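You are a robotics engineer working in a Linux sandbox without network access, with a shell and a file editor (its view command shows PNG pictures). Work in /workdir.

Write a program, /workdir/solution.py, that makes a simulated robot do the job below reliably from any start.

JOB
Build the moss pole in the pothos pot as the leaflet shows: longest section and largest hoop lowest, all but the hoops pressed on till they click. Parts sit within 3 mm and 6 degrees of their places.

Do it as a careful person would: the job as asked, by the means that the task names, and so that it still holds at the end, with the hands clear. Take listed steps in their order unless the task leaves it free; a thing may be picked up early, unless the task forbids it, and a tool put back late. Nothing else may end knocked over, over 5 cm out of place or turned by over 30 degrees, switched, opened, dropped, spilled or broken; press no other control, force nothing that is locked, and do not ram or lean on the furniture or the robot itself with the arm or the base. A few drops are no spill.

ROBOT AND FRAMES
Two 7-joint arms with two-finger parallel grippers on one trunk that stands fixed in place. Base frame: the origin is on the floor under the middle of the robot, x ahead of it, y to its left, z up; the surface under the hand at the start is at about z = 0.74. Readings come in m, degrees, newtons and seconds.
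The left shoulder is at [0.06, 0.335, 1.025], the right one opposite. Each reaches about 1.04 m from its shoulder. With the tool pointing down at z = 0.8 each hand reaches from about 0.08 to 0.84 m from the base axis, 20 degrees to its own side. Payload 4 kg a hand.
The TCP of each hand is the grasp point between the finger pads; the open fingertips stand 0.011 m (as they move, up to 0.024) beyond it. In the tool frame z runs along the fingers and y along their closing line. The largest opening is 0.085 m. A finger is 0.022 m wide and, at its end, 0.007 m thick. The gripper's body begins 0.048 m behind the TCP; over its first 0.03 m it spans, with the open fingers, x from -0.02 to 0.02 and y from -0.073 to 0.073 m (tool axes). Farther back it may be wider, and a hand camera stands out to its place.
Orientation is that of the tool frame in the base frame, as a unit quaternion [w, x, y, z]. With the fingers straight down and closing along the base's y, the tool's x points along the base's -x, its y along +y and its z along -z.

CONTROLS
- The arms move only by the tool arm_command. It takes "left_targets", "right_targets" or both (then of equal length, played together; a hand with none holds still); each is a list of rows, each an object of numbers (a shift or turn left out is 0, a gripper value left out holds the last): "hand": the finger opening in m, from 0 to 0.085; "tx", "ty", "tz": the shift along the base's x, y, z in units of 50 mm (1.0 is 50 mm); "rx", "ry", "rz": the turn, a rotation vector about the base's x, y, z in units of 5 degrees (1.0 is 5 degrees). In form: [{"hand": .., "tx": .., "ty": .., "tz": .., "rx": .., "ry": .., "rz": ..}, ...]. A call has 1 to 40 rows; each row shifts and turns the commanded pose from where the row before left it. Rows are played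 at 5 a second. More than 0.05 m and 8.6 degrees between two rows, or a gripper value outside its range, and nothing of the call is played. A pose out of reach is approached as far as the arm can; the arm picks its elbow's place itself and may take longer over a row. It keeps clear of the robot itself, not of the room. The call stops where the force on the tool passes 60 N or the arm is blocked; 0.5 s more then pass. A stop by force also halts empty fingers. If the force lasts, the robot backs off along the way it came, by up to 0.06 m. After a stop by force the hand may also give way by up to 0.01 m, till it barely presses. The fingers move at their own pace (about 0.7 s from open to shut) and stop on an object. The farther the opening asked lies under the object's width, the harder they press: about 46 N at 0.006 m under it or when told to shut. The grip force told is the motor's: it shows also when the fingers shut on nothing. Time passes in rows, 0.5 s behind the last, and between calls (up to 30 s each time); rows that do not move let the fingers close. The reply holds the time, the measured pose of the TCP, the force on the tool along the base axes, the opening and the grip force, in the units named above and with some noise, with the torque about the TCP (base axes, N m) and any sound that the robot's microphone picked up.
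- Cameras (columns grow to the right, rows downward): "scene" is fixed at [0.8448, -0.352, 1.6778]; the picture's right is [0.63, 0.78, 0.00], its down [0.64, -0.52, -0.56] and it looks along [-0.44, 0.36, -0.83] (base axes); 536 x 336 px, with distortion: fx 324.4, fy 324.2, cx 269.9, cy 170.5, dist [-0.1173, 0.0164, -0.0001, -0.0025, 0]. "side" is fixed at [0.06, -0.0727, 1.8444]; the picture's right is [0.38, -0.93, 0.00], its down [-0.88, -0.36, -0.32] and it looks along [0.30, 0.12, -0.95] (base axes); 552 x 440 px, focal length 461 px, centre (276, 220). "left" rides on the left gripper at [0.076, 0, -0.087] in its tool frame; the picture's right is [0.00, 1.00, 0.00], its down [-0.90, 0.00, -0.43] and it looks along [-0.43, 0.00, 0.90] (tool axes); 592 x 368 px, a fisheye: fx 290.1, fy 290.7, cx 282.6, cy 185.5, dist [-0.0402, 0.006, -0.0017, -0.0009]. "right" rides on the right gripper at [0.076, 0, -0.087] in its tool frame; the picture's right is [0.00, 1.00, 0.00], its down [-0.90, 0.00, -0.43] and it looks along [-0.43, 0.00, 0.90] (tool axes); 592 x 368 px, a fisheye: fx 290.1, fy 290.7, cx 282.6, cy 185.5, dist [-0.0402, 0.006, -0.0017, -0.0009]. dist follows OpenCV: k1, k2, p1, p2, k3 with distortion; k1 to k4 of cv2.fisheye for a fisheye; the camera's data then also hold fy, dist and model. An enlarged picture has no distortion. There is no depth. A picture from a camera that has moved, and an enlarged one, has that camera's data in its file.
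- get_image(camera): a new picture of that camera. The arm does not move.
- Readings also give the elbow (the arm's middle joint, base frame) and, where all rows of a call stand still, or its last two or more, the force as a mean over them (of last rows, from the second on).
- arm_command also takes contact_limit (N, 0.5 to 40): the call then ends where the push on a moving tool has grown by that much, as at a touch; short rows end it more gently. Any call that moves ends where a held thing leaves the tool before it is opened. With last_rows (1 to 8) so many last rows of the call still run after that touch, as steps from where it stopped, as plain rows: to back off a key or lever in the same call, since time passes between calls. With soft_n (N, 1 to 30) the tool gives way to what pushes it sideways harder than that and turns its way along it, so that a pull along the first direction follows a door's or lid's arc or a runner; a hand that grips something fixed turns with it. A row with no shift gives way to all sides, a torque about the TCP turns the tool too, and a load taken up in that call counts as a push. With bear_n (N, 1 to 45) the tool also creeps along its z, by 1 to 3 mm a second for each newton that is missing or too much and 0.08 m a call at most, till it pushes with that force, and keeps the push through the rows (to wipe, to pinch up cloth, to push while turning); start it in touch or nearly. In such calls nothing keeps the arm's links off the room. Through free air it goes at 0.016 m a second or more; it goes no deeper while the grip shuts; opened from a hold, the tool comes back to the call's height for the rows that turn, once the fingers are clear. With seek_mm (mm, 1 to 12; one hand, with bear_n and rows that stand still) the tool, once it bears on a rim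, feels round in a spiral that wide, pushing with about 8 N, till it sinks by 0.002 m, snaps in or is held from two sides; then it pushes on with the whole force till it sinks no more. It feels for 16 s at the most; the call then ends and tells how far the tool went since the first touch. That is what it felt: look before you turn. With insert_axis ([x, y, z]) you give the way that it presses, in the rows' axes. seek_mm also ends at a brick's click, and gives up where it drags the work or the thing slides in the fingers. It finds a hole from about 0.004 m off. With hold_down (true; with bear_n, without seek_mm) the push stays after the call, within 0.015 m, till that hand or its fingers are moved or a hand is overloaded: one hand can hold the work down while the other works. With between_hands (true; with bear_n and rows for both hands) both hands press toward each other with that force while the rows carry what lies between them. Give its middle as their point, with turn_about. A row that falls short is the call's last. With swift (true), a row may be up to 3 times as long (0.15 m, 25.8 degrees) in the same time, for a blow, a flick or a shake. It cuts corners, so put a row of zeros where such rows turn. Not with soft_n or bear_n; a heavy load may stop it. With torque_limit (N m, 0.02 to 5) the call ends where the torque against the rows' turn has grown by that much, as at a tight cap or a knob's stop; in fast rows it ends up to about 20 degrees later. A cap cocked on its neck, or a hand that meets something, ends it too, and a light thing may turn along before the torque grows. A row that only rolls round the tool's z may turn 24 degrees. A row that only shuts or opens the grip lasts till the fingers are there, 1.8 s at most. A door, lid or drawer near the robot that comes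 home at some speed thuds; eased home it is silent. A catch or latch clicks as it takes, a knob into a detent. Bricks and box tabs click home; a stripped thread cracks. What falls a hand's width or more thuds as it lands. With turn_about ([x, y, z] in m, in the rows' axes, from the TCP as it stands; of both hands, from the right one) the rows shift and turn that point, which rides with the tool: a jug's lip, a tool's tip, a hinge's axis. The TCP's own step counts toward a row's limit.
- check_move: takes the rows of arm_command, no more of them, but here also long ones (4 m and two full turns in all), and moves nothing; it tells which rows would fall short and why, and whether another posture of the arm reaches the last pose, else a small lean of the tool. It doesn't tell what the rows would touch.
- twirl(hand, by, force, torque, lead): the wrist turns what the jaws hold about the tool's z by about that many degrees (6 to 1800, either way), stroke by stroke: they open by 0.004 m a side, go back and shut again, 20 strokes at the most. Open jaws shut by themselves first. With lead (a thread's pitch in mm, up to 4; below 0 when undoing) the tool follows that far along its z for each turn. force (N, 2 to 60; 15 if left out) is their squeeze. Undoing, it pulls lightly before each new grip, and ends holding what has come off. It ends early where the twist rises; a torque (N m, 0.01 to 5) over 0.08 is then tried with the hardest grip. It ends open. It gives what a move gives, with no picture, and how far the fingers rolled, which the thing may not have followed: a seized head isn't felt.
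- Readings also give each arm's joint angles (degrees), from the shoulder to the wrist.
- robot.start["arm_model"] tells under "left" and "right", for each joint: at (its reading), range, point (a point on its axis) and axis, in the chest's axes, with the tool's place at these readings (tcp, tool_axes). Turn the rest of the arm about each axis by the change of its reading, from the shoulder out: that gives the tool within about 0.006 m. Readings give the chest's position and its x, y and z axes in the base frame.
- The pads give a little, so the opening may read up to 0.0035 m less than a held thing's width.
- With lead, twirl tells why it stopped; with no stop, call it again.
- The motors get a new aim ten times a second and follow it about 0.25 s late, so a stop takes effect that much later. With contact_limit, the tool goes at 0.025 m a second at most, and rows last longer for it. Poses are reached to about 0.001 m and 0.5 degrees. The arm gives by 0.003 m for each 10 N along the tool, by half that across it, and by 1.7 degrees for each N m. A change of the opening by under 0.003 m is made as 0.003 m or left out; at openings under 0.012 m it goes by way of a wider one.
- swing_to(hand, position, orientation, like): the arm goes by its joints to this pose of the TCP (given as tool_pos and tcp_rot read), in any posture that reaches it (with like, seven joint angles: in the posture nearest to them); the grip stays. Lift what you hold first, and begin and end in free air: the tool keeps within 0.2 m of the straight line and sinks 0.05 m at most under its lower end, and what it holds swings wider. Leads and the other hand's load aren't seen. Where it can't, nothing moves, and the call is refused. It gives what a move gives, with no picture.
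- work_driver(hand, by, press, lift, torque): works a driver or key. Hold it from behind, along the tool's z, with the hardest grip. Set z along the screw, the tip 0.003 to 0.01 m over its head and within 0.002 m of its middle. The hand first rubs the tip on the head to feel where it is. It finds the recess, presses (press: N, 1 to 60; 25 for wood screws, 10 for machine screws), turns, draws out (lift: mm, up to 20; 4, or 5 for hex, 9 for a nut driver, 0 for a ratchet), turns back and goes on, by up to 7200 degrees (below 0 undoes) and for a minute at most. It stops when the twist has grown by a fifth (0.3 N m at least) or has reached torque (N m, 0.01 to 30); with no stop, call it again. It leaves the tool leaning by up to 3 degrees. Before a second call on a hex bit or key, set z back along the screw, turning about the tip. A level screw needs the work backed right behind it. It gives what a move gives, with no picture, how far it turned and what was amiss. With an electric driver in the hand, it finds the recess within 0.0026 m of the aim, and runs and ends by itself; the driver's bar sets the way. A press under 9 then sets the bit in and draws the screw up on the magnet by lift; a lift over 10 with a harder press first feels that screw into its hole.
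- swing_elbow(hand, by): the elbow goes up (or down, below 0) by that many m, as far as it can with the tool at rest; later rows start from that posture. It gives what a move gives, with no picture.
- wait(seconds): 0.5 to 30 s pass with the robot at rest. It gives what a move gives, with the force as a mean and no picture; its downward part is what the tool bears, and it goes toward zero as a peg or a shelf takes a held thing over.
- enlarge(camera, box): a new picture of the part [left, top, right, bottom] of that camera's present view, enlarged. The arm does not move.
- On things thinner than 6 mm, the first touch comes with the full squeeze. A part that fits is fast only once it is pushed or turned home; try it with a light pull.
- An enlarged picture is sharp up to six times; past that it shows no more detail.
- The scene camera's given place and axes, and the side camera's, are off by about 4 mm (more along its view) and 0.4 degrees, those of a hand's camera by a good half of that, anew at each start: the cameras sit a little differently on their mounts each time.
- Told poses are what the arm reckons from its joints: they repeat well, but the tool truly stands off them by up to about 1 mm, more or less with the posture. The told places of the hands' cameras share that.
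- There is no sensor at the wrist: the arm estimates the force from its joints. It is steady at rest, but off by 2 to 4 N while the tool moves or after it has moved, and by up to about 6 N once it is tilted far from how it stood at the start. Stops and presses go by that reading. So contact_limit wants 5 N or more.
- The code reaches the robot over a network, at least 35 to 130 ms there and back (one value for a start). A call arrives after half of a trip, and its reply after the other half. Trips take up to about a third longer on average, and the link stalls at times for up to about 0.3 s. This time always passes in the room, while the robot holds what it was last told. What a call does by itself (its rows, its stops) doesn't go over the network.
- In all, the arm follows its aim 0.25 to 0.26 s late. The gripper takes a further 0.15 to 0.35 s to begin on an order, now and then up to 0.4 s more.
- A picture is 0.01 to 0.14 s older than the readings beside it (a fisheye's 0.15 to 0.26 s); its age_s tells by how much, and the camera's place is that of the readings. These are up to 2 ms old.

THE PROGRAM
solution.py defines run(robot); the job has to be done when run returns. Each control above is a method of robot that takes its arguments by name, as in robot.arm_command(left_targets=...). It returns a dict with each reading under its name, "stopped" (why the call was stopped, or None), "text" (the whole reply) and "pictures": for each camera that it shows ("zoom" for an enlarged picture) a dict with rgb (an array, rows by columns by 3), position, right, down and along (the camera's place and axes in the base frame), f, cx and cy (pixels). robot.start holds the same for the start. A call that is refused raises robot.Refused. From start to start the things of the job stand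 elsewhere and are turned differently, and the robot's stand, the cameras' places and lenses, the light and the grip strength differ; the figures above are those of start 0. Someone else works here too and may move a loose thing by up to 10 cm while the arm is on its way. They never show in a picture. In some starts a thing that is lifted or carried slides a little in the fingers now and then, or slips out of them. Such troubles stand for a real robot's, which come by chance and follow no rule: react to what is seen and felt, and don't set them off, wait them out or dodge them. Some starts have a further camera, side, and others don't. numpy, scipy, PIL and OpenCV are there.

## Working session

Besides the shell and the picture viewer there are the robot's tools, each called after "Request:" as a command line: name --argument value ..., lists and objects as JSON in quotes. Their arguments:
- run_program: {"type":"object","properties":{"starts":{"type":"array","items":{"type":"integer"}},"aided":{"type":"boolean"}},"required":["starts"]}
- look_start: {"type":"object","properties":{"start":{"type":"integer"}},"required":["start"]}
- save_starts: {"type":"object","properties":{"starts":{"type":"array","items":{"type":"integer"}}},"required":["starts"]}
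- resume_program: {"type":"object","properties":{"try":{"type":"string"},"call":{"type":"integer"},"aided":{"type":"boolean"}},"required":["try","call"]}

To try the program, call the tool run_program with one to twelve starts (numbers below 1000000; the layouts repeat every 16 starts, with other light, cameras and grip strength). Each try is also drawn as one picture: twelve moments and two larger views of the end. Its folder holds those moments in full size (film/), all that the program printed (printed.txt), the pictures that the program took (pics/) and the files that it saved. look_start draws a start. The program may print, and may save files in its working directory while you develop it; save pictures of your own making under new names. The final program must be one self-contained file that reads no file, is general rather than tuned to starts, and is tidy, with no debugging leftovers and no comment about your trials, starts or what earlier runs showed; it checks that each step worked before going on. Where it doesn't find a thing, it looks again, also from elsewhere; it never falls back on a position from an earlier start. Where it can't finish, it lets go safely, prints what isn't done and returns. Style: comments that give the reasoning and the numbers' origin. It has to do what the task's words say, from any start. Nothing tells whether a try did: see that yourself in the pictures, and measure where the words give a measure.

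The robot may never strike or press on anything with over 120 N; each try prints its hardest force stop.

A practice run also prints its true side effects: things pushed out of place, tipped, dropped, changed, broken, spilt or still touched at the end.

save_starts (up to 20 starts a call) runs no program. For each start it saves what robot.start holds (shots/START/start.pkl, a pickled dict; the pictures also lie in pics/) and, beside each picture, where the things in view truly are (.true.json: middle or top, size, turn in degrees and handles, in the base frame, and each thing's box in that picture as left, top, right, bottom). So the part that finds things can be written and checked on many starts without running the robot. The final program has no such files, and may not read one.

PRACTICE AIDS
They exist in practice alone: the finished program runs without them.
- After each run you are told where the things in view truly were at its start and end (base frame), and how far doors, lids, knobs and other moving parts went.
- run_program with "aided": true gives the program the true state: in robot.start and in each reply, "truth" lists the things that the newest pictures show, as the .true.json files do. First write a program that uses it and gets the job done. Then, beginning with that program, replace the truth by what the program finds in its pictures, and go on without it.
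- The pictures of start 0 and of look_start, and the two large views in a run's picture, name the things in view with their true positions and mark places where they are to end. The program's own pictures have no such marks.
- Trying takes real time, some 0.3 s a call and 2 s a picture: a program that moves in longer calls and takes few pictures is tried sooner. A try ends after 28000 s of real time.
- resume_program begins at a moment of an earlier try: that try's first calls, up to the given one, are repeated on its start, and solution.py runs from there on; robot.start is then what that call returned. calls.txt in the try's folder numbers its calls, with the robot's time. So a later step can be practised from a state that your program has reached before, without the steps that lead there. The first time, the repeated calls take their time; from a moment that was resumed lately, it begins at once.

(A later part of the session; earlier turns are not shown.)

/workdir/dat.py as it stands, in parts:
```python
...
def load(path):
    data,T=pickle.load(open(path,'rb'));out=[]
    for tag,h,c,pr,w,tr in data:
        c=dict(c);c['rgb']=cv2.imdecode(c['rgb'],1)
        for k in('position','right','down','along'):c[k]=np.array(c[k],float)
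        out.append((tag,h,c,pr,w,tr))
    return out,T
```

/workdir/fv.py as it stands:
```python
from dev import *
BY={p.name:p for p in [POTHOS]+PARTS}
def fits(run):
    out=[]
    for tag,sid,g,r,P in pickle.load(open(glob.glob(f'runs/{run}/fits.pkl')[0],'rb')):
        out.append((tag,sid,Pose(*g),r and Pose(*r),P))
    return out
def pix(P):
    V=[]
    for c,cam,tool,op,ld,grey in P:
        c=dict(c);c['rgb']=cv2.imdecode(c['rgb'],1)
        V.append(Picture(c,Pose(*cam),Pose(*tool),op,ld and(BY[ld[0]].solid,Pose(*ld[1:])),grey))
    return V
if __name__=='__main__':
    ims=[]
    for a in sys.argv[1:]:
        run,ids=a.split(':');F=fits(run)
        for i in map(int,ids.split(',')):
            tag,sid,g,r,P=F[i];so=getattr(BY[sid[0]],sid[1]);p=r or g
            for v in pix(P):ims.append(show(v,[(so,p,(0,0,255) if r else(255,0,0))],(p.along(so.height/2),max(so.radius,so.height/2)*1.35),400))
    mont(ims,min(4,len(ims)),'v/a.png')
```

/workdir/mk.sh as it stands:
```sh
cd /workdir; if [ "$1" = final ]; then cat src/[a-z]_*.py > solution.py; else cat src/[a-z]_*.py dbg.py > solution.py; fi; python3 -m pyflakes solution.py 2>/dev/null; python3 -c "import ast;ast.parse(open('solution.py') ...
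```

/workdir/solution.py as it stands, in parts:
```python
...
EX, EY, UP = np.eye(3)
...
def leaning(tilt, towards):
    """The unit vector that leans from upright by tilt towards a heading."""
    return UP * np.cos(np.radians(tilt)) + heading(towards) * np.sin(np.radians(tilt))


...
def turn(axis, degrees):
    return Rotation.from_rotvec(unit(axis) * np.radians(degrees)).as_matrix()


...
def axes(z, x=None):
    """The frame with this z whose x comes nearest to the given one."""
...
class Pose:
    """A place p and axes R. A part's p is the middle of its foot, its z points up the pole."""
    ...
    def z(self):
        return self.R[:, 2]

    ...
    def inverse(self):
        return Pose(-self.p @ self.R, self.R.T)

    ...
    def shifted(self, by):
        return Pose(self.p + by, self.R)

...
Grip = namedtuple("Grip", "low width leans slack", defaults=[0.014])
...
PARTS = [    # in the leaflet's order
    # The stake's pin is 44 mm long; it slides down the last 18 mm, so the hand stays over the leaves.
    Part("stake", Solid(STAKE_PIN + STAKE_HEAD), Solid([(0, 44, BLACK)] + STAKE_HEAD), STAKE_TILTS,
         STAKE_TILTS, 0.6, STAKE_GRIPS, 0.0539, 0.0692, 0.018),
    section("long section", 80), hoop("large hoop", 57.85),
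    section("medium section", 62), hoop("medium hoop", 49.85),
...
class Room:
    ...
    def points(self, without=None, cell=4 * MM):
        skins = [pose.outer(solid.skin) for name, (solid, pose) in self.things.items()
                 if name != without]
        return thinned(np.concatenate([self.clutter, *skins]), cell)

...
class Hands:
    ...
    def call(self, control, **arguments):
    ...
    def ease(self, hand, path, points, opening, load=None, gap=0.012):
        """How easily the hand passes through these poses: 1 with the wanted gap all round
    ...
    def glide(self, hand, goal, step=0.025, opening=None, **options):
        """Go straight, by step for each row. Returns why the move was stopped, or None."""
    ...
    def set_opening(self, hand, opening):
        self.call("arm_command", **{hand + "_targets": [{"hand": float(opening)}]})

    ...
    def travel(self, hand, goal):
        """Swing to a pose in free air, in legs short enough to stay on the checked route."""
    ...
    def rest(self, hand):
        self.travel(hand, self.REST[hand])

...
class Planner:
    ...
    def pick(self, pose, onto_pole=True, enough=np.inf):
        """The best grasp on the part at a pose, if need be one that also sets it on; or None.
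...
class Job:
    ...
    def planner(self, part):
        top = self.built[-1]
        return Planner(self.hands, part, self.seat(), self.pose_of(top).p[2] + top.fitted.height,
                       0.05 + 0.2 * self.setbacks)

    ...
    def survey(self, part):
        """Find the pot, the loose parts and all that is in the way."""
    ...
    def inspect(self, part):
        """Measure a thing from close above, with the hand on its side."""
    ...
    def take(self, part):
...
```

```bash
cd /workdir; grep -il "left the tool\|leaves the tool\|slipped\|has left\|LEFT" runs/*/log.txt 2>/dev/null | wc -l; grep -h "SETBACK" runs/0{1,2}*/log.txt | sed 's/^ *[0-9.]* #[0-9]* *//' | sed 's/[0-9.]\+/N/g' | sort | uniq -c | sort -rn | head -30; grep -H -B3 -i "no longer\b.*held\|held thing\|does not show in the fingers\|was stopped\|arm was" runs/0{1,2}*/log.txt | sed 's/  */ /g' | cut -c1-220 | head -70
```

```text
34
     21 SETBACK the stake is not where it should be
     12 SETBACK no clear way for the left arm
     11 SETBACK no room to grasp the stake
      5 SETBACK the cup is no longer where it was
      4 SETBACK the pot is not where it should be
      3 SETBACK the left hand was stopped
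      2 SETBACK the stake caught on the pole's top
      2 SETBACK the right arm was stopped (right hand): the held thing left the tool; the commanded pose is now the measured one
      2 SETBACK the medium section is not where it should be
      2 SETBACK the medium hoop is not where it should be
      2 SETBACK the left arm was stopped (left hand): the held thing left the tool; the commanded pose is now the measured one
      2 SETBACK the cup did not click
      1 SETBACK the stake is no longer where it was
      1 SETBACK the short section is not where it should be
      1 SETBACK the short section caught on the pole's top
      1 SETBACK the medium section caught on the pole's top
      1 SETBACK the medium hoop caught on the pole's top
      1 SETBACK the long section is not where it should be
      1 SETBACK the lid is no longer where it was
      1 SETBACK the left hand met something
      1 SETBACK the large hoop is no longer where it was
      1 SETBACK the fingers did not get round the stake
      1 SETBACK the fingers did not get round the small hoop
      1 SETBACK swing refused: it found no way there; nothing moved
      1 SETBACK lifting the medium section was stopped
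      1 SETBACK lifting the medium hoop was stopped
runs/017_start2/log.txt-1429.7 #996 find F46 n 0 sup 0.00/0.60 d None
runs/017_start2/log.txt-1429.7 #996 SETBACK the stake is not where it should be
runs/017_start2/log.txt-1431.4 #997 > survey 
runs/017_start2/log.txt:1501.9 #1052 ! swing_to ft hand): the held thing left the tool thud [('left', [-1.7, 0.2, -0.7], 0.0)]
runs/017_start2/log.txt:1501.9 #1052 SETBACK the left arm was stopped (left hand): the held thing left the tool; the commanded pose is now the measured one
--
runs/017_start3/log.txt- 697.4 #489 < inspect [477.4, 292.1, 771.4] tilt 90.6
runs/017_start3/log.txt- 697.4 #489 < choose_pick left m0.1 w18 slack14 th90v tilt1 exit0
runs/017_start3/log.txt- 711.9 #497 last F29 sup 0.69 [-1.5, 0.6, -0.7]
runs/017_start3/log.txt: 720.8 #504 ! arm_command row 8 (left hand): the held thing left the tool None [('left', [-0.3, 1.4, -0.7], 0.0)]
runs/017_start3/log.txt: 720.8 #504 SETBACK lifting the medium section was stopped
--
runs/017_start3/log.txt-1529.5 #1118 > press cup
runs/017_start3/log.txt-1542.1 #1128 ! arm_command row 5 (right hand): TOUCH None [('right', [-1.4, 0.2, 0.2], 0.0377)]
runs/017_start3/log.txt-1551.2 #1139 ! arm_command snap [('right', [-1.7, 0.0, 31.0], 0.0369)]
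runs/017_start3/log.txt:1552.5 #1140 ! arm_command row 4 (right hand): the held thing left the tool None [('right', [0.4, 1.2, -2.4], 0.038)]
--
runs/017_start4/log.txt- 908.8 #626 < inspect [685.6, -436.2, 749.2] tilt 0.3
runs/017_start4/log.txt- 908.8 #626 < choose_pick right m-0.3 w36 slack14 th24v tilt24 exit0
runs/017_start4/log.txt- 916.4 #631 last F41 sup 0.80 [-0.1, 0.1, -0.2]
runs/017_start4/log.txt: 924.6 #638 ! arm_command row 7 (right hand): the held thing left the tool None [('right', [-1.6, -1.3, 0.7], 0.0)]
runs/017_start4/log.txt: 924.6 #638 SETBACK lifting the medium hoop was stopped
--
runs/017_start4/log.txt-1582.7 #1130 > press cup
runs/017_start4/log.txt-1600.9 #1141 ! arm_command row 5 (right hand): TOUCH None [('right', [-0.7, -0.2, 3.2], 0.0377)]
runs/017_start4/log.txt-1612.1 #1155 ! arm_command snap [('right', [-1.6, 6.0, 22.8], 0.042)]
runs/017_start4/log.txt:1613.3 #1156 ! arm_command row 4 (right hand): the held thing left the tool None [('right', [-1.4, -0.4, 0.0], 0.0351)]
--
runs/017_start7/log.txt-1825.3 #1295 > press cup
runs/017_start7/log.txt-1844.3 #1302 ! arm_command row 5 (left hand): TOUCH None [('left', [0.0, 0.1, 0.4], 0.0377)]
runs/017_start7/log.txt-1850.6 #1309 ! arm_command snap [('left', [0.6, 0.0, 24.8], 0.036)]
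runs/017_start7/log.txt:1851.7 #1310 ! arm_command row 4 (left hand): the held thing left the tool None [('left', [1.0, 0.1, -1.4], 0.0384)]
--
runs/017_start8/log.txt- 547.5 #372 find F21 n 0 sup 0.00/0.60 d None
runs/017_start8/log.txt- 547.5 #372 SETBACK the stake is not where it should be
runs/017_start8/log.txt- 549.2 #373 > survey 
runs/017_start8/log.txt: 620.8 #431 ! swing_to ft hand): the held thing left the tool thud [('left', [1.0, -2.4, -2.4], 0.0)]
runs/017_start8/log.txt: 620.8 #431 SETBACK the left arm was stopped (left hand): the held thing left the tool; the commanded pose is now the measured one
--
runs/019_start1/log.txt- 466.3 #355 < measure_seat [507.3, 88.9, 834.8] tilt 0.0
runs/019_start1/log.txt- 471.6 #360 find F15 n 1 sup 0.58/0.44 d ([-0.0, -1.9, -0.3], 0.2) 
runs/019_start1/log.txt- 475.0 #364 ! arm_command row 1 (left hand): the force on the tool passed its limit at 73 N (the readings are from None [('left', [0.2, 4.6, 3.5], 0.0445)]
runs/019_start1/log.txt: 475.0 #364 SETBACK the left hand was stopped
--
runs/019_start1/log.txt- 490.5 #378 < measure_seat [505.7, 89.5, 834.6] tilt 0.0
runs/019_start1/log.txt- 496.2 #383 find F18 n 1 sup 0.59/0.44 d ([0.0, -0.1, 0.4], 0.4) 
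runs/019_start1/log.txt- 499.7 #387 ! arm_command row 1 (left hand): the force on the tool passed its limit at 78 N (the readings are from None [('left', [0.3, 3.2, 0.1], 0.044)]
runs/019_start1/log.txt: 499.7 #387 SETBACK the left hand was stopped
--
runs/019_start1/log.txt- 514.9 #401 < measure_seat [505.8, 89.2, 834.8] tilt 0.0
runs/019_start1/log.txt- 520.5 #406 find F21 n 1 sup 0.60/0.44 d ([0.2, -0.3, 0.2], 0.1) 
runs/019_start1/log.txt- 524.0 #410 ! arm_command row 1 (left hand): the force on the tool passed its limit at 79 N (the readings are from None [('left', [-0.3, 6.0, -0.1], 0.0445)]
runs/019_start1/log.txt: 524.0 #410 SETBACK the left hand was stopped
--
runs/019_start11/log.txt-1207.3 #875 > press cup
runs/019_start11/log.txt-1219.3 #885 ! arm_command row 5 (right hand): TOUCH None [('right', [-1.2, 2.4, 0.8], 0.0374)]
runs/019_start11/log.txt-1227.8 #895 ! arm_command snap [('right', [-1.8, 3.3, 25.1], 0.0359)]
runs/019_start11/log.txt:1229.0 #896 ! arm_command row 4 (right hand): the held thing left the tool None [('right', [-1.1, 3.1, 0.0], 0.0339)]
--
runs/019_start9/log.txt-1246.1 #825 > press cup
runs/019_start9/log.txt-1267.2 #835 ! arm_command row 5 (left hand): TOUCH None [('left', [0.4, 0.8, 1.4], 0.0381)]
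runs/019_start9/log.txt-1278.0 #847 ! arm_command snap [('left', [-0.9, 1.3, 32.2], 0.036)]
runs/019_start9/log.txt:1279.4 #848 ! arm_command row 4 (left hand): the held thing left the tool None [('left', [-1.0, 0.6, 0.0], 0.0384)]
--
runs/023_start23/log.txt-1080.9 #745 > press cup
runs/023_start23/log.txt-1101.9 #755 ! arm_command row 5 (left hand): TOUCH None [('left', [0.5, -0.7, -0.1], 0.038)]
runs/023_start23/log.txt-1110.2 #765 ! arm_command snap [('left', [-0.7, 0.1, 22.8], 0.0373)]
runs/023_start23/log.txt:1111.4 #766 ! arm_command row 4 (left hand): the held thing left the tool None [('left', [0.4, -2.0, -2.4], 0.0383)]
--
runs/024_start17/log.txt-1149.7 #753 < take 0.0488
```

```bash
cd /workdir; for f in 024_start17 024_start22; do grep -B7 -A8 "arm was\|was stopped" runs/$f/log.txt | sed 's/  */ /g' | cut -c1-170; echo; done; grep -l "held thing left" runs/0{19,20,21,22,23,24}*/log.txt | wc -l;  ls -d runs/0{17,18,19,20,21,22,23,24}* | wc -l
```

```text
1127.3 #738 < inspect [430.8, -254.7, 748.6] tilt 0.3
1127.3 #738 < choose_pick right m0.3 w48 slack14 th30v tilt30 exit0
1139.4 #746 last F54 sup 0.59 [-1.3, 0.5, 0.5]
1149.7 #753 < take 0.0488
1149.7 #753 > set_on cup
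1150.9 #755 find F55 n 1 sup 0.75/0.56 d ([-0.9, -0.6, 0.6], 0.0) 
1155.4 #757 ! swing_to ght hand): the held thing left the tool thud [('right', [-1.2, 2.1, -0.7], 0.0276)]
1155.4 #757 SETBACK the right arm was stopped (right hand): the held thing left the tool; the commanded pose is now the measured one
1157.0 #758 > survey 
1245.6 #834 < survey ({'cup': [449.5, -247.6, 748.9], 'lid': [348.3, -359.4, 748.1], 'pot': [509.0, 89.6, 741.5], 'stake': [509.0, 89.6, 783.6], 'long section': [509.1, 8
1245.6 #834 > inspect cup
1276.5 #846 find F56 n 3 sup 0.71/0.70 d ([-2.2, 0.1, -0.2], 0.5) 0.95 0.95
1276.5 #846 < inspect [447.3, -247.5, 748.6] tilt 0.4
1276.5 #846 < choose_pick right m0.4 w48 slack14 th40v tilt40 exit0
1285.9 #852 last F57 sup 0.70 [0.0, 0.6, 0.2]
1295.8 #858 < take 0.0484

1335.6 #904 < inspect [452.3, -309.7, 747.4] tilt 4.8
1335.6 #904 < choose_pick right m-0.1 w56 slack14 th28v tilt31 exit0
1345.7 #910 last F63 sup 0.46 [-0.2, -0.1, 0.5]
1356.1 #917 < take 0.0559
1356.1 #917 > set_on lid
1357.2 #919 find F64 n 1 sup 0.48/0.56 d ([0.4, 1.5, 0.5], 1.9) 
1364.4 #921 ! swing_to ght hand): the held thing left the tool thud [('right', [0.0, 1.3, -1.1], 0.035)]
1364.4 #921 SETBACK the right arm was stopped (right hand): the held thing left the tool; the commanded pose is now the measured one
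1366.0 #922 > survey 
1458.1 #1000 < survey ({'lid': [510.4, -11.6, 747.2], 'pot': [504.3, 121.0, 740.6], 'stake': [504.2, 120.9, 782.7], 'long section': [504.2, 121.0, 836.6], 'large hoop': [
1458.1 #1000 > inspect lid
1495.9 #1014 find F65 n 3 sup 0.65/0.70 d ([-0.4, -3.7, -2.5], 25.0) 1.00 1.00
1495.9 #1014 < inspect [510.0, -15.3, 744.7] tilt 11.9
1495.9 #1014 < choose_pick left m-0.5 w56 slack14 th28v tilt16 exit0
1523.2 #1023 last F66 sup 0.68 [-0.6, -0.7, 0.2]
1534.0 #1030 < take 0.0547

7
34grep: runs/020*/log.txt: No such file or directory
grep: runs/021*/log.txt: No such file or directory
grep: runs/022*/log.txt: No such file or directory
```

```bash
cd /workdir; cat src/f_survey*; cat exp11.py exp12.py res.py
```

```text
# ---------------------------------------------------------------- the table from above

class Grid:
    """Square cells over the table: rows run along x, columns along y."""

    def __init__(self, low, high, cell):
        self.low, self.cell = np.array(low, float), cell
        self.shape = tuple(np.round((np.array(high) - low) / cell).astype(int) + 1)

    def places(self, cells, z):
        xy = self.low + np.asarray(cells) * self.cell
        return np.concatenate([xy, np.broadcast_to(z, xy.shape[:-1])[..., None]], -1)

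    def all_places(self, z):
        return self.places(np.moveaxis(np.indices(self.shape), 0, -1), z)

    def at(self, layer, points):
        cells = np.clip((points[..., :2] - self.low) / self.cell + 0.5, 0, np.array(self.shape) - 1)
        return layer[cells[..., 0].astype(int), cells[..., 1].astype(int)]


class Plan:
    """A picture laid flat on the table. Laid on any higher level it is the same, only shrunk
    towards the spot under the camera."""

    def __init__(self, picture):
        self.eye = picture.camera.p
        reach = (self.eye[2] - TABLE_Z) * np.array([1.0, 1.15])    # to 45 and 49 degrees
        self.grid = Grid(self.eye[:2] - reach, self.eye[:2] + reach, 2 * MM)
        places = self.grid.all_places(TABLE_Z)
        self.rgb = picture.sample(picture.pixels(places), 0.5)
        coarse = places[::4, ::4]
        seen = picture.shows(coarse.reshape(-1, 3)).reshape(coarse.shape[:2])
        self.seen = cv2.resize(cv2.erode(np.float32(seen), None), self.grid.shape[::-1])

    def on(self, grid, z, layer):
        """A layer of this plan, laid on a grid at height z."""
        stretch = (self.eye[2] - TABLE_Z) / (self.eye[2] - z)
        start = (self.eye[:2] + (grid.low - self.eye[:2]) * stretch - self.grid.low) / self.grid.cell
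        k = stretch * grid.cell / self.grid.cell
        return cv2.warpAffine(layer, np.array([[k, 0, start[1]], [0, k, start[0]]]),
                              grid.shape[::-1], flags=cv2.INTER_LINEAR | cv2.WARP_INVERSE_MAP)


def mean_layers(plans, layers_of, grid, levels):
    """At each level, the mean of what layers_of makes of the plans' colours, where seen."""
    sums = None
    for plan in plans:
        layers = np.float32(np.dstack([layers_of(plan.rgb) * plan.seen[..., None], plan.seen]))
        if sums is None:
            sums = np.zeros((len(levels), *grid.shape, layers.shape[2]), np.float32)
        for total, z in zip(sums, levels):
            total += plan.on(grid, z, layers)
    sums /= sums[..., -1:] + 0.2
    return sums[..., :-1]


def leaf_green(rgb):
    red, yellow, _ = tints(rgb)
    return (ramp(red, -0.02, -0.1) * ramp(yellow, 0.05, 0.2))[..., None]


def part_colours(rgb):
    """The likeness to each material, 0 to 255. The standing cup is as grey as the table, but
    its rim is a thin bright line; fallen over, it is bright all over."""
    like = likeness(rgb)
    rim, body = (cv2.morphologyEx(rgb[..., 2], cv2.MORPH_TOPHAT, np.ones((n, n))) for n in (5, 31))
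    like[..., WHITE] *= 0.4 + 0.6 * np.maximum(ramp(rim, 0.02, 0.15), ramp(body, 0.1, 0.25))
    return like * 255


def surface_points(plans, ground):
    """Points on what stands on the table: the places where the plans of one camera agree.

    Levels are swept upwards. Plain surfaces give no points, but their edges and prints do.
    Plans taken along one line agree on a stripe along it at any level, so the agreement has
    to hold both between the survey's rows and between its columns.
    """
    eyes = np.array([plan.eye for plan in plans])
    grid = Grid((0.16, eyes[:, 1].min() - 0.22), (0.88, eyes[:, 1].max() + 0.26), 2.5 * MM)
    table, layers = cv2.erode(np.float32(ground.table), np.ones((5, 5))), []
    for plan in plans:
        seen = plan.seen * ground.at(table, plan.grid.all_places(0.0))
        detail = np.sqrt(plan.rgb)
        detail -= cv2.GaussianBlur(detail, (0, 0), 3)
        energy = cv2.GaussianBlur(np.square(detail).sum(2), (0, 0), 2)
        layers.append(np.dstack([detail * (seen / np.sqrt(energy + 0.015 ** 2))[..., None], seen]))
    lines = [np.argmax(np.abs(eyes[:, k, None] - eyes[:, k]) < 0.03, axis=1) for k in (0, 1)]
    top = eyes[:, 2].min()
    # Even steps of parallax, 6 mm of height at the table.
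    levels = top - 1 / np.arange(1 / (top - TABLE_Z + 8 * MM), 1 / (top - 0.93), 0.028)
    match = np.ones((len(levels), *grid.shape), np.float32)
    for i, z in enumerate(levels):
        laid = [plan.on(grid, z, layer) for plan, layer in zip(plans, layers)]
        all_pairs = sum(laid) ** 2
        for line in lines:
            pairs = all_pairs - sum(sum(laid[j] for j in np.flatnonzero(line == k)) ** 2
                                    for k in set(line))
            pairs = cv2.GaussianBlur(pairs, (0, 0), 1.3)
            products = pairs[..., 0] + pairs[..., 1] + pairs[..., 2]
            match[i] = np.minimum(match[i], products / (pairs[..., 3] + 5))
    middle = match[1:-1]
    level, row, column = np.nonzero((middle > 0.3) & (middle > match[:-2]) & (middle >= match[2:]))
    points = grid.places(np.column_stack([row, column]), levels[level + 1])
    # A line of sight meets one surface only: keep what wins it in most of the plans. The
    # ground is favoured, since parallel edges on it also match each other at false heights.
    raised = points[:, 2] > BOARD_Z + 10 * MM
    score = middle[level, row, column] * np.where(raised, 1, 1.5)
    votes, voters = np.zeros((2, len(points)))
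    for plan in plans:
        stretch = (plan.eye[2] - TABLE_Z) / (plan.eye[2] - points[:, 2:])
        cell = plan.grid.at(np.arange(plan.seen.size).reshape(plan.seen.shape),
                            plan.eye + (points - plan.eye) * stretch)
        best = np.zeros(plan.seen.size, np.float32)
        np.maximum.at(best, cell, score)
        best = cv2.dilate(best.reshape(plan.seen.shape), None).ravel()
        seen = plan.seen.ravel()[cell] > 0.5
        voters += seen
        votes += seen & (score > 0.75 * best[cell])
    points = points[raised & (votes > 0.7 * voters)]
    return points[cKDTree(points).query_ball_point(points, 8 * MM, return_length=True) >= 10]


def leaf_points(plans, pot):
    """The pothos's leaves. They are too glossy to match by print, so each patch is put at the
    level where the plans agree best on what is leaf green."""
    grid = Grid(pot.p[:2] - 0.17, pot.p[:2] + 0.17, 3 * MM)
    plans = sorted(plans, key=lambda plan: np.linalg.norm(plan.eye[:2] - pot.p[:2]))[:12]
    levels = np.arange(0.835, 0.90, 4 * MM)
    leafy = mean_layers(plans, leaf_green, grid, levels)[..., 0]
    crisp = (ndimage.gaussian_filter(leafy ** 3, (0, 4, 4))
             / (ndimage.gaussian_filter(leafy, (0, 4, 4)) + 0.02))
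    best = crisp.argmax(0)
    leaves = ndimage.binary_opening(np.take_along_axis(leafy, best[None], 0)[0] > 0.5, np.ones((4, 4)))
    return grid.all_places(levels[best])[ndimage.binary_dilation(leaves)]


def leaflet_points(points):
    """The whole leaflet, from points on its lower part. It is 0.42 m wide and rises by
    0.265 m while it leans back by 0.19 m."""
    lean = np.array([0.19, 0.265])
    points = points[(points[:, 0] > 0.55) & (np.abs(points[:, 1]) < 0.42)]
    on_it, back = points[:0], EX
    for way in heading(np.arange(-20.0, 21)):
        foot = points @ way - (points[:, 2] - TABLE_Z) * lean[0] / lean[1]
        counts, bins = np.histogram(foot, np.arange(0.5, 0.9, 4 * MM))
        near = np.abs(foot - bins[np.convolve(counts, [1, 1, 1], "same").argmax()] - 2 * MM) < 6 * MM
        if near.sum() > len(on_it):
            on_it, back, distance = points[near], way, np.median(foot[near])
    if len(on_it) < 200:
        return points[:0]
    across = np.cross(UP, back)
    up, side = np.mgrid[0:1:41j, -0.22:0.22:56j].reshape(2, -1, 1)
    middle = np.mean(np.percentile(on_it @ across, [3, 97]))
    return back * (distance + up * lean[0]) + UP * (TABLE_Z + up * lean[1]) + across * (middle + side)


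class Ground(Grid):
    """The table itself: its front edge, the foot of the wall, the boards, and how each level
    above it is coloured."""
    LEVELS = np.arange(0.743, 0.87, 6 * MM)

    def __init__(self, plans):
        super().__init__((0.13, -0.75), (0.91, 0.81), 3 * MM)
        red, yellow, bright = tints(mean_layers(plans, np.asarray, self, [TABLE_Z + 3 * MM])[0])
        # The table is brighter than the floor before it; the wall's foot is a dark line.
        self.front = self._line(np.roll(bright, -3, 0) - np.roll(bright, 3, 0), 0,
                                np.arange(0.15, 0.45, 2 * MM), np.arange(-0.4, 0.6, 0.01))
        self.wall = self._line(np.minimum(np.roll(bright, -6, 1), np.roll(bright, 6, 1)) - bright,
                               -90, np.arange(0.42, 0.72, 2 * MM), np.arange(0.35, 0.85, 0.01))
        places = self.all_places(TABLE_Z)
        self.table = (places @ self.front[0] > self.front[1]) & (places @ self.wall[0] < self.wall[1])
        wood = self.table & (np.abs(red - 0.15) < 0.08) & (np.abs(yellow - 0.28) < 0.14) & (bright > 0.7)
        wood = cv2.morphologyEx(np.uint8(wood), cv2.MORPH_OPEN, np.ones((5, 5)))
        board = np.zeros(self.shape, np.uint8)
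        for outline in cv2.findContours(wood, cv2.RETR_EXTERNAL, cv2.CHAIN_APPROX_SIMPLE)[0]:
            if cv2.contourArea(outline) * self.cell ** 2 > 0.02:
                cv2.fillConvexPoly(board, np.int32(cv2.boxPoints(cv2.minAreaRect(outline)).round()), 1)
        self.near_board = cv2.dilate(board, None) > 0
        self.to_edge = self.cell * (ndimage.distance_transform_edt(board & self.table)
                                    + ndimage.distance_transform_edt(~self.near_board & self.table))
        self.colours = np.moveaxis(mean_layers(plans, part_colours, self, self.LEVELS), -1, 1
                                   ).astype(np.uint8, order="C")

    def _line(self, layer, facing, distances, stretch):
        """The strongest straight line in a layer, as its normal and its distance."""
        lines = []
        for way in facing + np.arange(-8.0, 8.1):
            points = heading(way) * distances[:, None, None] + heading(way + 90) * stretch[:, None]
            strength = np.percentile(self.at(layer, points), 35, axis=1)
            lines.append((strength.max(), way, distances[strength.argmax()]))
        _, way, distance = max(lines)
        return heading(way), distance

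    def likely_poses(self, solid, tilts, count):
        """Poses in which the solid, lying on the table, has its colours inside its outline
        and others outside it; the best first."""
        margin = int(max(solid.radius, solid.height / 2) * 1.3 / self.cell) + 3
        rows, columns = np.array(self.shape) - 2 * margin
        best, attitude, poses = np.zeros((rows, columns), np.float32), np.zeros((rows, columns), int), []
        for tilt in tilts:
            for towards in np.linspace(0, 360, int(23 * np.sin(np.radians(tilt))) + 1, False):
                R = axes(leaning(tilt, towards))
                lowest = (solid.skin @ R.T)[:, 2].min()
                pose = Pose((BOARD_Z - 3 * MM - lowest) * UP - R[:, 2] * [1, 1, 0] * solid.height / 2, R)
                points, _, across, behind, ahead = solid.contour(pose.inner(UP * 3), 8 * MM)
                keep = np.flatnonzero((behind == ANY) | (ahead == ANY) | (solid is CUP and tilt == 0))
                keep = keep[::len(keep) // 50 + 1]
                outward = (across * np.where(ahead == ANY, 1, -1)[:, None])[keep]
                colour = np.maximum(behind, ahead)[keep]
                if tilt == 0:    # a standing section shows only its black end
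                    colour[colour == COIR] = BLACK
                score = np.zeros(best.shape, np.int16)
                for offset, count_it in ((-2 * MM, np.add), (6 * MM, np.subtract)):
                    probes = pose.outer(points[keep] + outward * offset)
                    cells = np.round(probes[:, :2] / self.cell).astype(int) + margin
                    levels = np.abs(probes[:, 2:] - self.LEVELS).argmin(1)
                    for (i, j), level, c in zip(cells, levels, colour):
                        count_it(score, self.colours[level, c, i:i + rows, j:j + columns], out=score)
                score = score / np.float32(255 * len(keep))
                attitude[score > best] = len(poses)
                best = np.maximum(best, score)
                poses.append(pose)
        best *= cv2.dilate(np.uint8(self.table), np.ones((9, 9)))[margin:-margin, margin:-margin]
        peaks = np.argwhere((best == cv2.dilate(best, np.ones((7, 7)))) & (best > 0.05))
        peaks = peaks[np.argsort(-best[tuple(peaks.T)])[:count]]
        return [poses[attitude[tuple(peak)]].shifted(self.places(peak + margin, 0.0)) for peak in peaks]


def clutter_points(plans, ground, things):
    """All that stands about besides the things of the job, filled in down to its base."""
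    points = np.concatenate([surface_points(plans[hand], ground) for hand in HANDS])
    points = points[ground.at(ground.table, points)]
    leaflet = leaflet_points(points)
    pot = things[POTHOS.name][1]
    skins = np.concatenate([pose.outer(solid.skin) for solid, pose in things.values()])
    points = points[(cKDTree(skins[:, :2]).query(points[:, :2])[0] > 7 * MM)
                    & ((np.linalg.norm((points - pot.p)[:, :2], axis=1) > 0.135) | (points[:, 2] < 0.81))]
    # False matches come as specks and thin stripes; a real thing is somewhere 15 mm wide.
    cells = tuple(np.round((points[:, :2] - ground.low) / ground.cell).astype(int).T)
    covered = np.zeros(ground.shape, bool)
    covered[cells] = True
    covered |= ndimage.binary_closing(covered, np.ones((3, 3)))
    real = ndimage.binary_propagation(ndimage.binary_erosion(covered, np.ones((5, 5))),
                                      mask=ndimage.binary_dilation(covered, iterations=2))
    points = points[real[cells]]
    leaves = leaf_points(plans["left"] + plans["right"], pot)
    stalks = leaves[np.linalg.norm((leaves - pot.p)[:, :2], axis=1) < 0.07]
    found = [leaflet, leaves]
    for tops, base in ((points, BOARD_Z), (stalks, pot.p[2] + POT.height)):
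        columns = (thinned(tops, 4 * MM)[:, None] - np.arange(0, 0.2, 8 * MM)[:, None] * UP)
        found.append(columns[columns[..., 2] > base])
    return thinned(np.concatenate(found), 4 * MM)


def best_views(pictures, solid, pose, count=5):
    """The pictures that show the solid best: whole, and from near."""
    skin = solid.span(pose)
    return sorted(pictures, key=lambda picture: -picture.shows(skin).mean()
                  / np.linalg.norm(picture.camera.p - pose.p))[:count]


def spot_all(ground, pictures, wanted, last_seen):
    """Find the wanted parts in a survey: {name: Fit}. One place holds only one part."""
    fits = []
    for part in wanted:
        before = [last_seen[part.name][1]] if part.name in last_seen else []
        guesses = ground.likely_poses(part.solid, part.tilts, 6)
        if 180 in part.tilts:    # from straight above, both ways up look much alike
            guesses += [part.solid.overturned(guess) for guess in guesses if abs(guess.z[2]) > 0.9]
        for guess in before + guesses:
            views = best_views(pictures, part.solid, guess)
            result = fit(part.solid, guess, views, 10 * MM, tilt=0.3 if part.solid is POT else 20)
            # What is moved or dropped ends near where it was: a look-alike far off counts less.
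            distance = sum(np.linalg.norm(result.pose.p - pose.p) for pose in before)
            fits.append((result.support / part.support * (1 - 0.4 * ramp(distance, 0.2, 0.5)), part, result))
    found, taken = {}, []
    for score, part, result in sorted(fits, key=lambda item: -item[0]):
        middle = result.pose.along(part.solid.height / 2)
        if (part.name not in found and score > 0.4
                and all(np.linalg.norm(middle - other) > 0.025 for other in taken)):
            found[part.name] = result
            taken.append(middle)
    return found

def run(robot):
    b=Bot(robot);h='right';rng=np.random.default_rng(1)
    def truth(n):
        r=robot.get_image(camera='scene')
        t=[t for t in r['truth'] if n in t['name']]
        return t[0] if t else None
    b.move('left',[0.32,0.45,1.12])
    for name,w,dz,home in(('yellow lid',0.056,0.012,None),('small hoop',0.036,0.016,None),('drip cup',0.0485,0.02,None)):
        out=[];t=truth(name);home=np.array([0.40,0.22]) if False else np.array(t['centre'][:2])
        for i in range(9):
            t=truth(name)
            if t is None or t['tilt']>25:break
            c=np.array(t['centre']);R=down(180)
            b.move(h,[*c[:2],0.92],R,grip=min(w+0.02,0.085));b.move(h,c+[0,0,dz],R,step=0.02);b.grip(h,0.0)
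            if b.r['right_width']<0.02:out.append('miss');b.move(h,[*c[:2],0.92],R,grip=0.08);continue
            b.move(h,[*c[:2],0.92],R,step=0.02)
            z=rng.uniform(0.86,1.05);tilt=rng.uniform(0,50);a=rng.uniform(0,6.28)
            Rt=Rot.from_rotvec(np.radians(tilt)*np.array([np.cos(a)*0.6,np.sin(a),0])).as_matrix()@R
            b.move(h,[0.42,-0.22,z],Rt);b.grip(h,0.085);b.call('wait',seconds=1.5);b.move(h,[0.42,-0.2,1.1],R);t=truth(name)
            out.append((round(z,2),round(tilt),None if t is None else (t['tilt'],np.round(t['centre'],2).tolist())))
        print(name,out)
def _run(robot):
    job=Job(robot);job.room.things={};job.survey(PARTS[0]);show=lambda:print({n:(_v(x[1].p),round(angle(x[1].z,UP))) for n,x in job.room.things.items() if n in('cup','lid','small hoop')});show()
    def tr(n):print('   true',[(t['name'],np.round(t['centre'],3).tolist(),t['tilt']) for t in robot.get_image(camera='scene')['truth'] if n in t['name']])
    job.built=[POTHOS]
    for p in (PARTS[8],PARTS[7]):
        try:
            job.inspect(p);print(p.name,_pp(job.pose_of(p)));tr(p.name)
            job.take(p);job.lay_down(p);tr(p.name);job.inspect(p);print(p.name,_pp(job.pose_of(p)))
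        except (Setback,KeyError) as e:print(p.name,repr(e))

# ---- resume wrapper
class _Proxy:
    def __init__(s,robot):
        robot.arm_command(left_targets=[{'hand':0.085}],right_targets=[{'hand':0.085}]);s.r=robot;s.start=dict(robot.wait(seconds=0.5));s.start['pictures']={h:robot.get_image(camera=h)['pictures'][h] for h in HANDS}
        s.start.setdefault('chest position',[0,0,1.0247])
    def __getattr__(s,n):return getattr(s.r,n)
_run2=run
def run(robot):_run2(_Proxy(robot))
```

```bash
cd /workdir; cat src/e_pic*; cat t23.py
```

```text
# ---------------------------------------------------------------- pictures and contour fits

def table_grey(images):
    """The colour in which a camera shows the grey table: the commonest pale tint."""
    pixels = np.concatenate([cv2.blur(rgb, (5, 5))[20:220:4, 80:500:4].reshape(-1, 3)
                             for rgb in images]).astype(float)
    pixels = pixels[(pixels.min(1) > 50) & (pixels.max(1) < 250)]
    tints, tint = np.log(pixels[:, ::2] / pixels[:, 1:2]), np.zeros(2)
    for radius in (0.3, 0.2, 0.1, 0.05, 0.05):
        distance = np.linalg.norm(tints - tint, axis=1)
        near = distance <= max(radius, np.percentile(distance, 5))
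        tint = np.median(tints[near], 0)
    return np.median(pixels[near], 0)


def tints(rgb):
    """Redness, yellowness and brightness of colours in which the table is (1, 1, 1)."""
    red, green, blue = np.moveaxis(rgb + np.float32(0.05), -1, 0)
    return np.log(red / green), np.log(green / blue), np.maximum(red, green) - np.float32(0.05)


def likeness(rgb):
    """How well colours fit each material, 0 to 1, in the order ANY, BLACK ... TEAL.

    Measured (redness, yellowness, brightness): black (0, 0, 0.35), coir (0.33, 0.37, 0.8),
    board (0.15, 0.26, 1.15), hoop (-0.4, 0.4, 0.8), lid (0.2, 1.3, 1.3), pot (-0.25, -0.05, 0.7).
    Glare on the lid adds white: (0.15, 0.5, 1.5).
    """
    red, yellow, bright = tints(rgb)
    plain = ramp(np.hypot(red, yellow), 0.24, 0.12)
    return np.stack([
        np.ones_like(red),
        plain * ramp(bright, 0.78, 0.5),
        ramp(red, 0.2, 0.29) * ramp(yellow, 0.75, 0.55) * ramp(bright, 1.3, 1.05),
        ramp(red, 0.1, -0.15) * ramp(yellow - 0.3 * red, 0.08, 0.2) * ramp(yellow, 0.85, 0.6),
        plain * ramp(bright, 0.3, 0.6),
        ramp(yellow * np.maximum(bright, 1), 0.45, 0.8) * ramp(red, -0.05, 0.08) * ramp(red, 0.45, 0.33),
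        ramp(red, -0.07, -0.18) * ramp(yellow, 0.12, 0.0)], -1)


class Picture:
    """A hand camera's view: its lens and pose, and what the hand covers.

    load is the solid that the hand holds and its pose in the tool frame; grey is the colour
    in which this camera shows the table.
    """

    def __init__(self, lens, camera, tool, opening, load, grey):
        self.lens, self.camera, self.tool = lens, camera, tool
        self.opening, self.load, self.grey = opening, load, np.float32(grey)
        self.focal = np.array([lens["f"], lens.get("fy", lens["f"])])
        self.centre = np.array([lens["cx"], lens["cy"]])
        self.size = np.array(lens["rgb"].shape[1::-1])
        self.fisheye = lens["dist"] if lens.get("model") == "fisheye" else None

    def in_hand(self):
        """The same picture with the tool frame for its world, to fit what the hand holds."""
        return Picture(self.lens, self.tool.inverse() @ self.camera, Pose(np.zeros(3), np.eye(3)),
                       self.opening, None, self.grey)

    def pixels(self, points):
        local = self.camera.inner(points)
        if self.fisheye is None:
            return local[..., :2] / np.maximum(local[..., 2:], 1e-4) * self.focal + self.centre
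        off_axis = np.linalg.norm(local[..., :2], axis=-1, keepdims=True) + 1e-9
        a = np.arctan2(off_axis, local[..., 2:])
        a = a * np.polyval([*self.fisheye[::-1], 1], a * a)
        return local[..., :2] / off_axis * a * self.focal + self.centre

    def shows(self, points):
        pixels = self.pixels(points)
        seen = ((pixels > 3) & (pixels < self.size - 4)).all(1)
        if self.fisheye is not None:    # the lens's circle ends at about 300 px
            seen &= np.linalg.norm(pixels - self.centre, axis=1) < 280
        if self.opening is not None:
            seen[seen] = ~hand_hides(self.tool.inner(self.camera.p), self.tool.inner(points[seen]),
                                     self.opening, self.load)
        return seen

    def sample(self, pixels, blur):
        """The blurred colours at a table of pixels, as shares of the table's grey."""
        margin = 3 * blur + 2
        low = np.clip(pixels.min((0, 1)) - margin, 0, self.size - 2).astype(int)
        high = np.maximum(pixels.max((0, 1)) + margin, low + 2).astype(int)
        patch = np.float32(self.lens["rgb"][low[1]:high[1], low[0]:high[0]])
        return cv2.remap(cv2.GaussianBlur(patch, (0, 0), blur + 0.1), np.float32(pixels - low), None,
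                         cv2.INTER_LINEAR, borderMode=cv2.BORDER_REPLICATE) / self.grey


def hand_hides(eye, points, opening, load):
    """Which points the fingers or their load cover; all in the tool frame."""
    if not len(points):
        return np.zeros(0, bool)
    boxes = np.vstack([finger_boxes(opening), WRIST_BOXES[:1]])
    rays = (points - eye)[:, None] + 1e-9
    first, second = (boxes[:, :3] - MM - eye) / rays, (boxes[:, 3:6] + MM - eye) / rays
    enter, leave = np.minimum(first, second).max(2), np.maximum(first, second).min(2)
    hidden = ((enter < leave) & (enter < 1) & (leave > 0)).any(1)
    if load is not None:
        solid, grip = load
        hidden |= solid.hides(grip.inner(eye), grip.inner(points))
    return hidden


class OpenPads:
    """Edges of the fully open finger pads as the hand's own camera sees them (tool frame).

    They stand in for a solid in a fit, which tells how the camera sits on its mount.
    """
    height = radius = 0.04

    @staticmethod
    def contour(eye, spacing):
        half, tip = FULL_OPENING / 2 / MM, tip_reach(FULL_OPENING) / MM
        lines = MM * np.array([[[-11, half, tip - 30], [-11, half, tip - 5]],
                               [[-7, half, tip - 0.3], [7, half, tip - 0.3]],
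                               [[9.8, half + 1.5, tip - 1], [9.8, half + 5.5, tip - 1]]])
        lines = np.concatenate([lines, lines * [1, -1, 1]])
        points = np.linspace(lines[:, 0], lines[:, 1], 10).reshape(-1, 3)
        along = np.tile(unit(lines[:, 1] - lines[:, 0]), (10, 1))
        across = unit(np.cross(along, points - eye))
        middle = np.sign(points[:, 1:2]) * EY * (half + 4) * MM + UP * (tip - 19) * MM
        across *= np.sign(((points - middle) * across).sum(1, keepdims=True))
        return points, along, across, np.full(len(points), BLACK), np.full(len(points), ANY)


Edges = namedtuple("Edges", "slope place strength noise outline")
Fit = namedtuple("Fit", "pose support detail")


def edges_near(solid, pose, picture, search):
    """For each visible contour point, the picture's three best edges within search of it.

    slope tells how the point moves across the edge for a shift and a turn of the solid.
    """
    middle = pose.along(solid.height / 2)
    pixel = np.linalg.norm(middle - picture.camera.p) / picture.focal[0]
    points, along, across, behind, ahead = solid.contour(pose.inner(picture.camera.p),
                                                         max(2 * MM, 3 * pixel))
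    seen = picture.shows(pose.outer(points))
    if seen.sum() < 5:
        return None
    points, behind, ahead = pose.outer(points[seen]), behind[seen], ahead[seen]
    along, across = along[seen] @ pose.R.T, across[seen] @ pose.R.T

    step = max(search / 14, 0.6 * pixel)
    aside = int(np.ceil(max(0.8 * MM, 1.6 * pixel) / step))    # where a face's colour is read
    reach = int(np.ceil(search / step)) + aside + 1
    offsets = np.arange(-reach, reach + 1) * step
    at = picture.pixels(points)
    run = (picture.pixels(points + across * MM) - at) / MM
    sideways = (picture.pixels(points + along * MM) - at) / MM * 2 * step
    line = at[:, None] + run[:, None] * offsets[:, None]
    strips = np.concatenate([line + k * sideways[:, None] for k in (-1, 0, 1)])
    strips = np.split(picture.sample(strips, 0.8 * step / pixel), 3)
    colour = sum(strips) / 3
    change = np.linalg.norm(np.gradient(colour, axis=1), axis=2)
    crossing = np.linalg.norm(strips[2] - strips[0], axis=2) / 4

    # An edge counts for its contrast against the local brightness, if it runs the right way
    # and has the right colours at its sides.
    like, rows = likeness(colour), np.arange(len(points))
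    inner = slice(aside, -aside)
    strength = (change / (colour.mean(2) + 0.15) * max(1, 1.5 * pixel / step))[:, inner] ** 2
    strength = strength / (strength + 0.06 ** 2)
    strength *= (change ** 2 / (change ** 2 + 2 * crossing ** 2 + 1e-9))[:, inner]
    before, after = like[:, :-2 * aside], like[:, 2 * aside:]
    strength *= (0.25 + 0.75 * before[rows, :, behind]) * (0.25 + 0.75 * after[rows, :, ahead])
    outline = (behind == ANY) | (ahead == ANY)
    beyond = np.where((behind == ANY)[:, None], before[rows, :, ahead], after[rows, :, behind])
    strength *= 1 - 0.4 * beyond * (outline & (behind + ahead != WHITE))[:, None]
    left, top, right = (change[:, aside + k:len(offsets) - aside + k] for k in (-1, 0, 1))
    strength *= (top > left) & (top >= right)
    place = offsets[inner] + step * (right - left) / (2 * np.maximum(2 * top - left - right, 1e-6))
    best = np.argsort(-strength, axis=1)[:, :3]
    return Edges(np.hstack([across, np.cross(points - middle, across) @ pose.R[:, :2]]),
                 np.take_along_axis(place, best, 1), np.take_along_axis(strength, best, 1),
                 np.full(len(points), np.hypot(0.35 * MM, 0.55 * pixel)), outline)


def agreement(edges, moves, slack):
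    """For trial moves of the solid: the weight of each edge, and how far off it then lies."""
    miss = edges.place - (moves @ edges.slope.T)[..., None]
    return edges.strength * np.exp(-0.5 * miss ** 2 / (edges.noise ** 2 + slack ** 2)[:, None]), miss


def fit(solid, guess, pictures, search, shift=0.03, tilt=30.0):
    """Fit the solid's contour to the pictures.

    search is how far off the guess may be; shift (one value, or one for each axis) and tilt
    say how far the guess is trusted. support is the share of the outline that lies on
    edges. detail takes in the inner edges too: each found one counts for the fit, each
    missing one against it.
    """
    rng = np.random.default_rng(0)
    pose = guess
    size = max(solid.radius, solid.height / 2)
    spread = np.r_[np.broadcast_to(shift, 3), np.radians([tilt, tilt])]
    for passed, search in enumerate((search, max(search / 2, 2 * MM), 2 * MM)):
        found = [e for e in (edges_near(solid, pose, p, search) for p in pictures) if e]
        if not found:
            return Fit(guess, 0.0, 0.0)
        edges = Edges(*(np.concatenate(column) for column in zip(*found)))
        strayed = np.r_[pose.along(solid.height / 2) - guess.along(solid.height / 2),
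                        np.cross(guess.z, pose.z) @ pose.R[:, :2]]
        # Neighbouring points err alike, so a picture counts as some 30 measurements.
        worth = min(1.0, 30 * len(found) / len(edges.noise))

        def merit(moves, slack):
            return (worth * agreement(edges, moves, slack)[0].max(2).sum(1)
                    - 0.5 * np.square((strayed + moves) / spread).sum(1))

        moves = np.zeros((1, 5))
        if passed == 0:
            scale = np.minimum(spread, search / 2 / np.array([1, 1, 1, size, size]))
            trials = rng.normal(size=(300, 5)) * scale
            moves = np.vstack([moves, trials[np.argsort(-merit(trials, search / 5))[:6]]])
        for slack in search * np.repeat([0.25, 0.12, 0.05, 0] if passed < 2 else [0.1, 0], 3):
            weight, miss = agreement(edges, moves, slack)
            weight *= weight / (weight.sum(2, keepdims=True) + 1e-9)
            weight *= worth / (edges.noise ** 2 + slack ** 2)[:, None]
            stiffness = (edges.slope.T * weight.sum(2)[:, None]) @ edges.slope + np.diag(spread ** -2)
            pull = (weight * miss).sum(2) @ edges.slope - (strayed + moves) / spread ** 2
            moves = moves + np.linalg.solve(stiffness, pull[..., None])[..., 0]
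        move = moves[np.argmax(merit(moves, 0))]
        R = pose.R @ Rotation.from_rotvec([*move[3:], 0]).as_matrix()
        pose = Pose(pose.along(solid.height / 2) + move[:3] - R[:, 2] * solid.height / 2, R)
    on_edge = agreement(edges, move[None], 0.3 * MM)[0][0].max(1)
    return Fit(pose, on_edge[edges.outline].sum() / (edges.outline.sum() + 10), (on_edge - 0.3).sum())


def find(solid, guess, pictures, usual, upright=False):
    """Fit a solid that may be 2 cm and, unless it stands upright, 30 degrees off the guess.
    Returns its pose, or None if nothing like it shows."""
    rng, tilt = np.random.default_rng(0), 0.5 if upright else 30.0
    best = fit(solid, guess, pictures, 8 * MM, tilt=tilt)
    for tries in range(40):
        if best.support > usual * (0.9 - tries / 100):
            break
        R = Rotation.from_rotvec(rng.normal(size=3) * tilt / 2, degrees=True).as_matrix() @ guess.R
        middle = guess.along(solid.height / 2) + rng.normal(size=3) * 0.01
        trial = fit(solid, Pose(middle - R[:, 2] * solid.height / 2, R), pictures, 10 * MM, tilt=tilt)
        best = max(best, trial, key=lambda result: result.support)
    return best.pose if best.support > 0.55 * usual else None


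def along_spokes(solid, pose, pictures):
    """A hoop's pose, turned so that its x runs along its two spokes."""
    ways = np.arange(0.0, 180, 2)
    radii = np.linspace(0.022, solid.ring[0] - 6 * MM, 8)
    points = pose.outer(heading(ways)[:, None] * np.r_[radii, -radii][:, None] + UP * solid.ring[1])
    green = sum(likeness(picture.sample(picture.pixels(points), 1.5))[..., GREEN].mean(1)
                for picture in pictures)
    green = ndimage.gaussian_filter1d(green, 1.5, mode="wrap")
    return Pose(pose.p, pose.R @ turn(UP, ways[green.argmax()]))
# stored lid/cup close fits: support as found vs overturned
from fv import *
for run in sorted(os.path.basename(d) for d in glob.glob('runs/02[34]_*')+glob.glob('runs/019_*')+glob.glob('runs/030_*')):
    o=[]
    for tag,sid,g,r,P in fits(run):
        if sid[0]==sys.argv[1] and r is not None and tag=='find' and len(P)>1:
            so=BY[sid[0]].solid;V=pix(P);a=fit(so,r,V,3*MM);b=fit(so,so.overturned(r),V,6*MM)
            o.append('%.0f/%.0f'%(a.detail,b.detail))
    print(run,*o,end=' | ')
```

```bash
cd /workdir; cat > exp13.py <<'EOF'

def _run(robot):
    job=Job(robot);job.survey(PARTS[0]);H=job.hands
    def tr(n):
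        t=[(t['name'],np.round(t['centre'],3).tolist(),t['tilt']) for t in robot.get_image(camera='scene')['truth'] if n in t['name']];print('   true',t);return t
    for p in (PARTS[2],PARTS[6],PARTS[8]):
        try:
            p=p._replace(grips=[Grip(p.grips[0].low,p.grips[0].width,(55,60))])
            job.inspect(p);job.choose_pick=lambda part,pose:(job.planner(part).pick(pose,False),False)
            job.take(p);hand,grip=job.holding;load=H.load[hand][1];best=None
            pts=job.room.points();T=cKDTree(pts[:,:2])
            for _ in range(6000):
                xy=H.rng.uniform([0.36,-0.35],[0.6,0.35])
                if T.query(xy)[0]<0.085:continue
                R=axes(leaning(H.rng.uniform(125,150),H.rng.uniform(0,360)))@turn(UP,H.rng.uniform(0,360))
                tool=Pose([*xy,H.rng.uniform(0.82,0.87)],R)@load.inverse()
                if abs(tool.R[2,1])<0.2 and tool.z[2]<0.1 and H.ease(hand,[tool],pts,0.06,H.load[hand])>0.8:best=tool;break
            H.travel(hand,best);H.set_opening(hand,0.07);job.holding=H.load[hand]=None;H.call('wait',seconds=1.5)
            job.room.things[p.name]=(p.solid,Pose([*xy,0.75],np.eye(3)));H.glide(hand,H.tool(hand).shifted(UP*0.1));H.rest(hand);tr(p.name)
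        except (Setback,KeyError,TypeError,AttributeError) as e:print(p.name,repr(e))
EOF
sed -n 1,200p dbg.py | tail -20; sh mk.sh; cat exp13.py >> solution.py
```

```text
for _n in('set_on','press','lay_down'):_wrap(Job,_n,lambda s,r,p:(r,_pp(s.pose_of(p)) if p.name in s.room.things else None),lambda s,p:p.name)
_wrap(Job,'measure_seat',lambda s,r,h,R:_pp(r))
_wrap(Job,'let_go',None,lambda s,p,w:(_pp(s.hands.tool(s.holding[0])@s.hands.load[s.holding[0]][1]),s.hands.force(s.holding[0]).tolist()))
_van=Hands.vantages
def _vv(self,*a):
    r=_van(self,*a);_S.setdefault('v',[]).append('%.2f'%r[0]);return r
Hands.vantages=_vv
_wrap(Job,'lower',lambda s,r,p,h,t:(r,_v(s.hands.tool(h).p-t.p)))
_si=Setback.__init__
def _s(self,m):
    _si(self,m)
    if 'refused' not in m:_log('SETBACK',m)
Setback.__init__=_s
_run=run
def run(robot):
    try:_run(robot)
    except Exception:
        print(_tb.format_exc()[-900:])
    finally:
        open('log.txt','w').write('\n'.join(_LOG)+'\n');_pk.dump(_FITS,open('fits.pkl','wb'))
```

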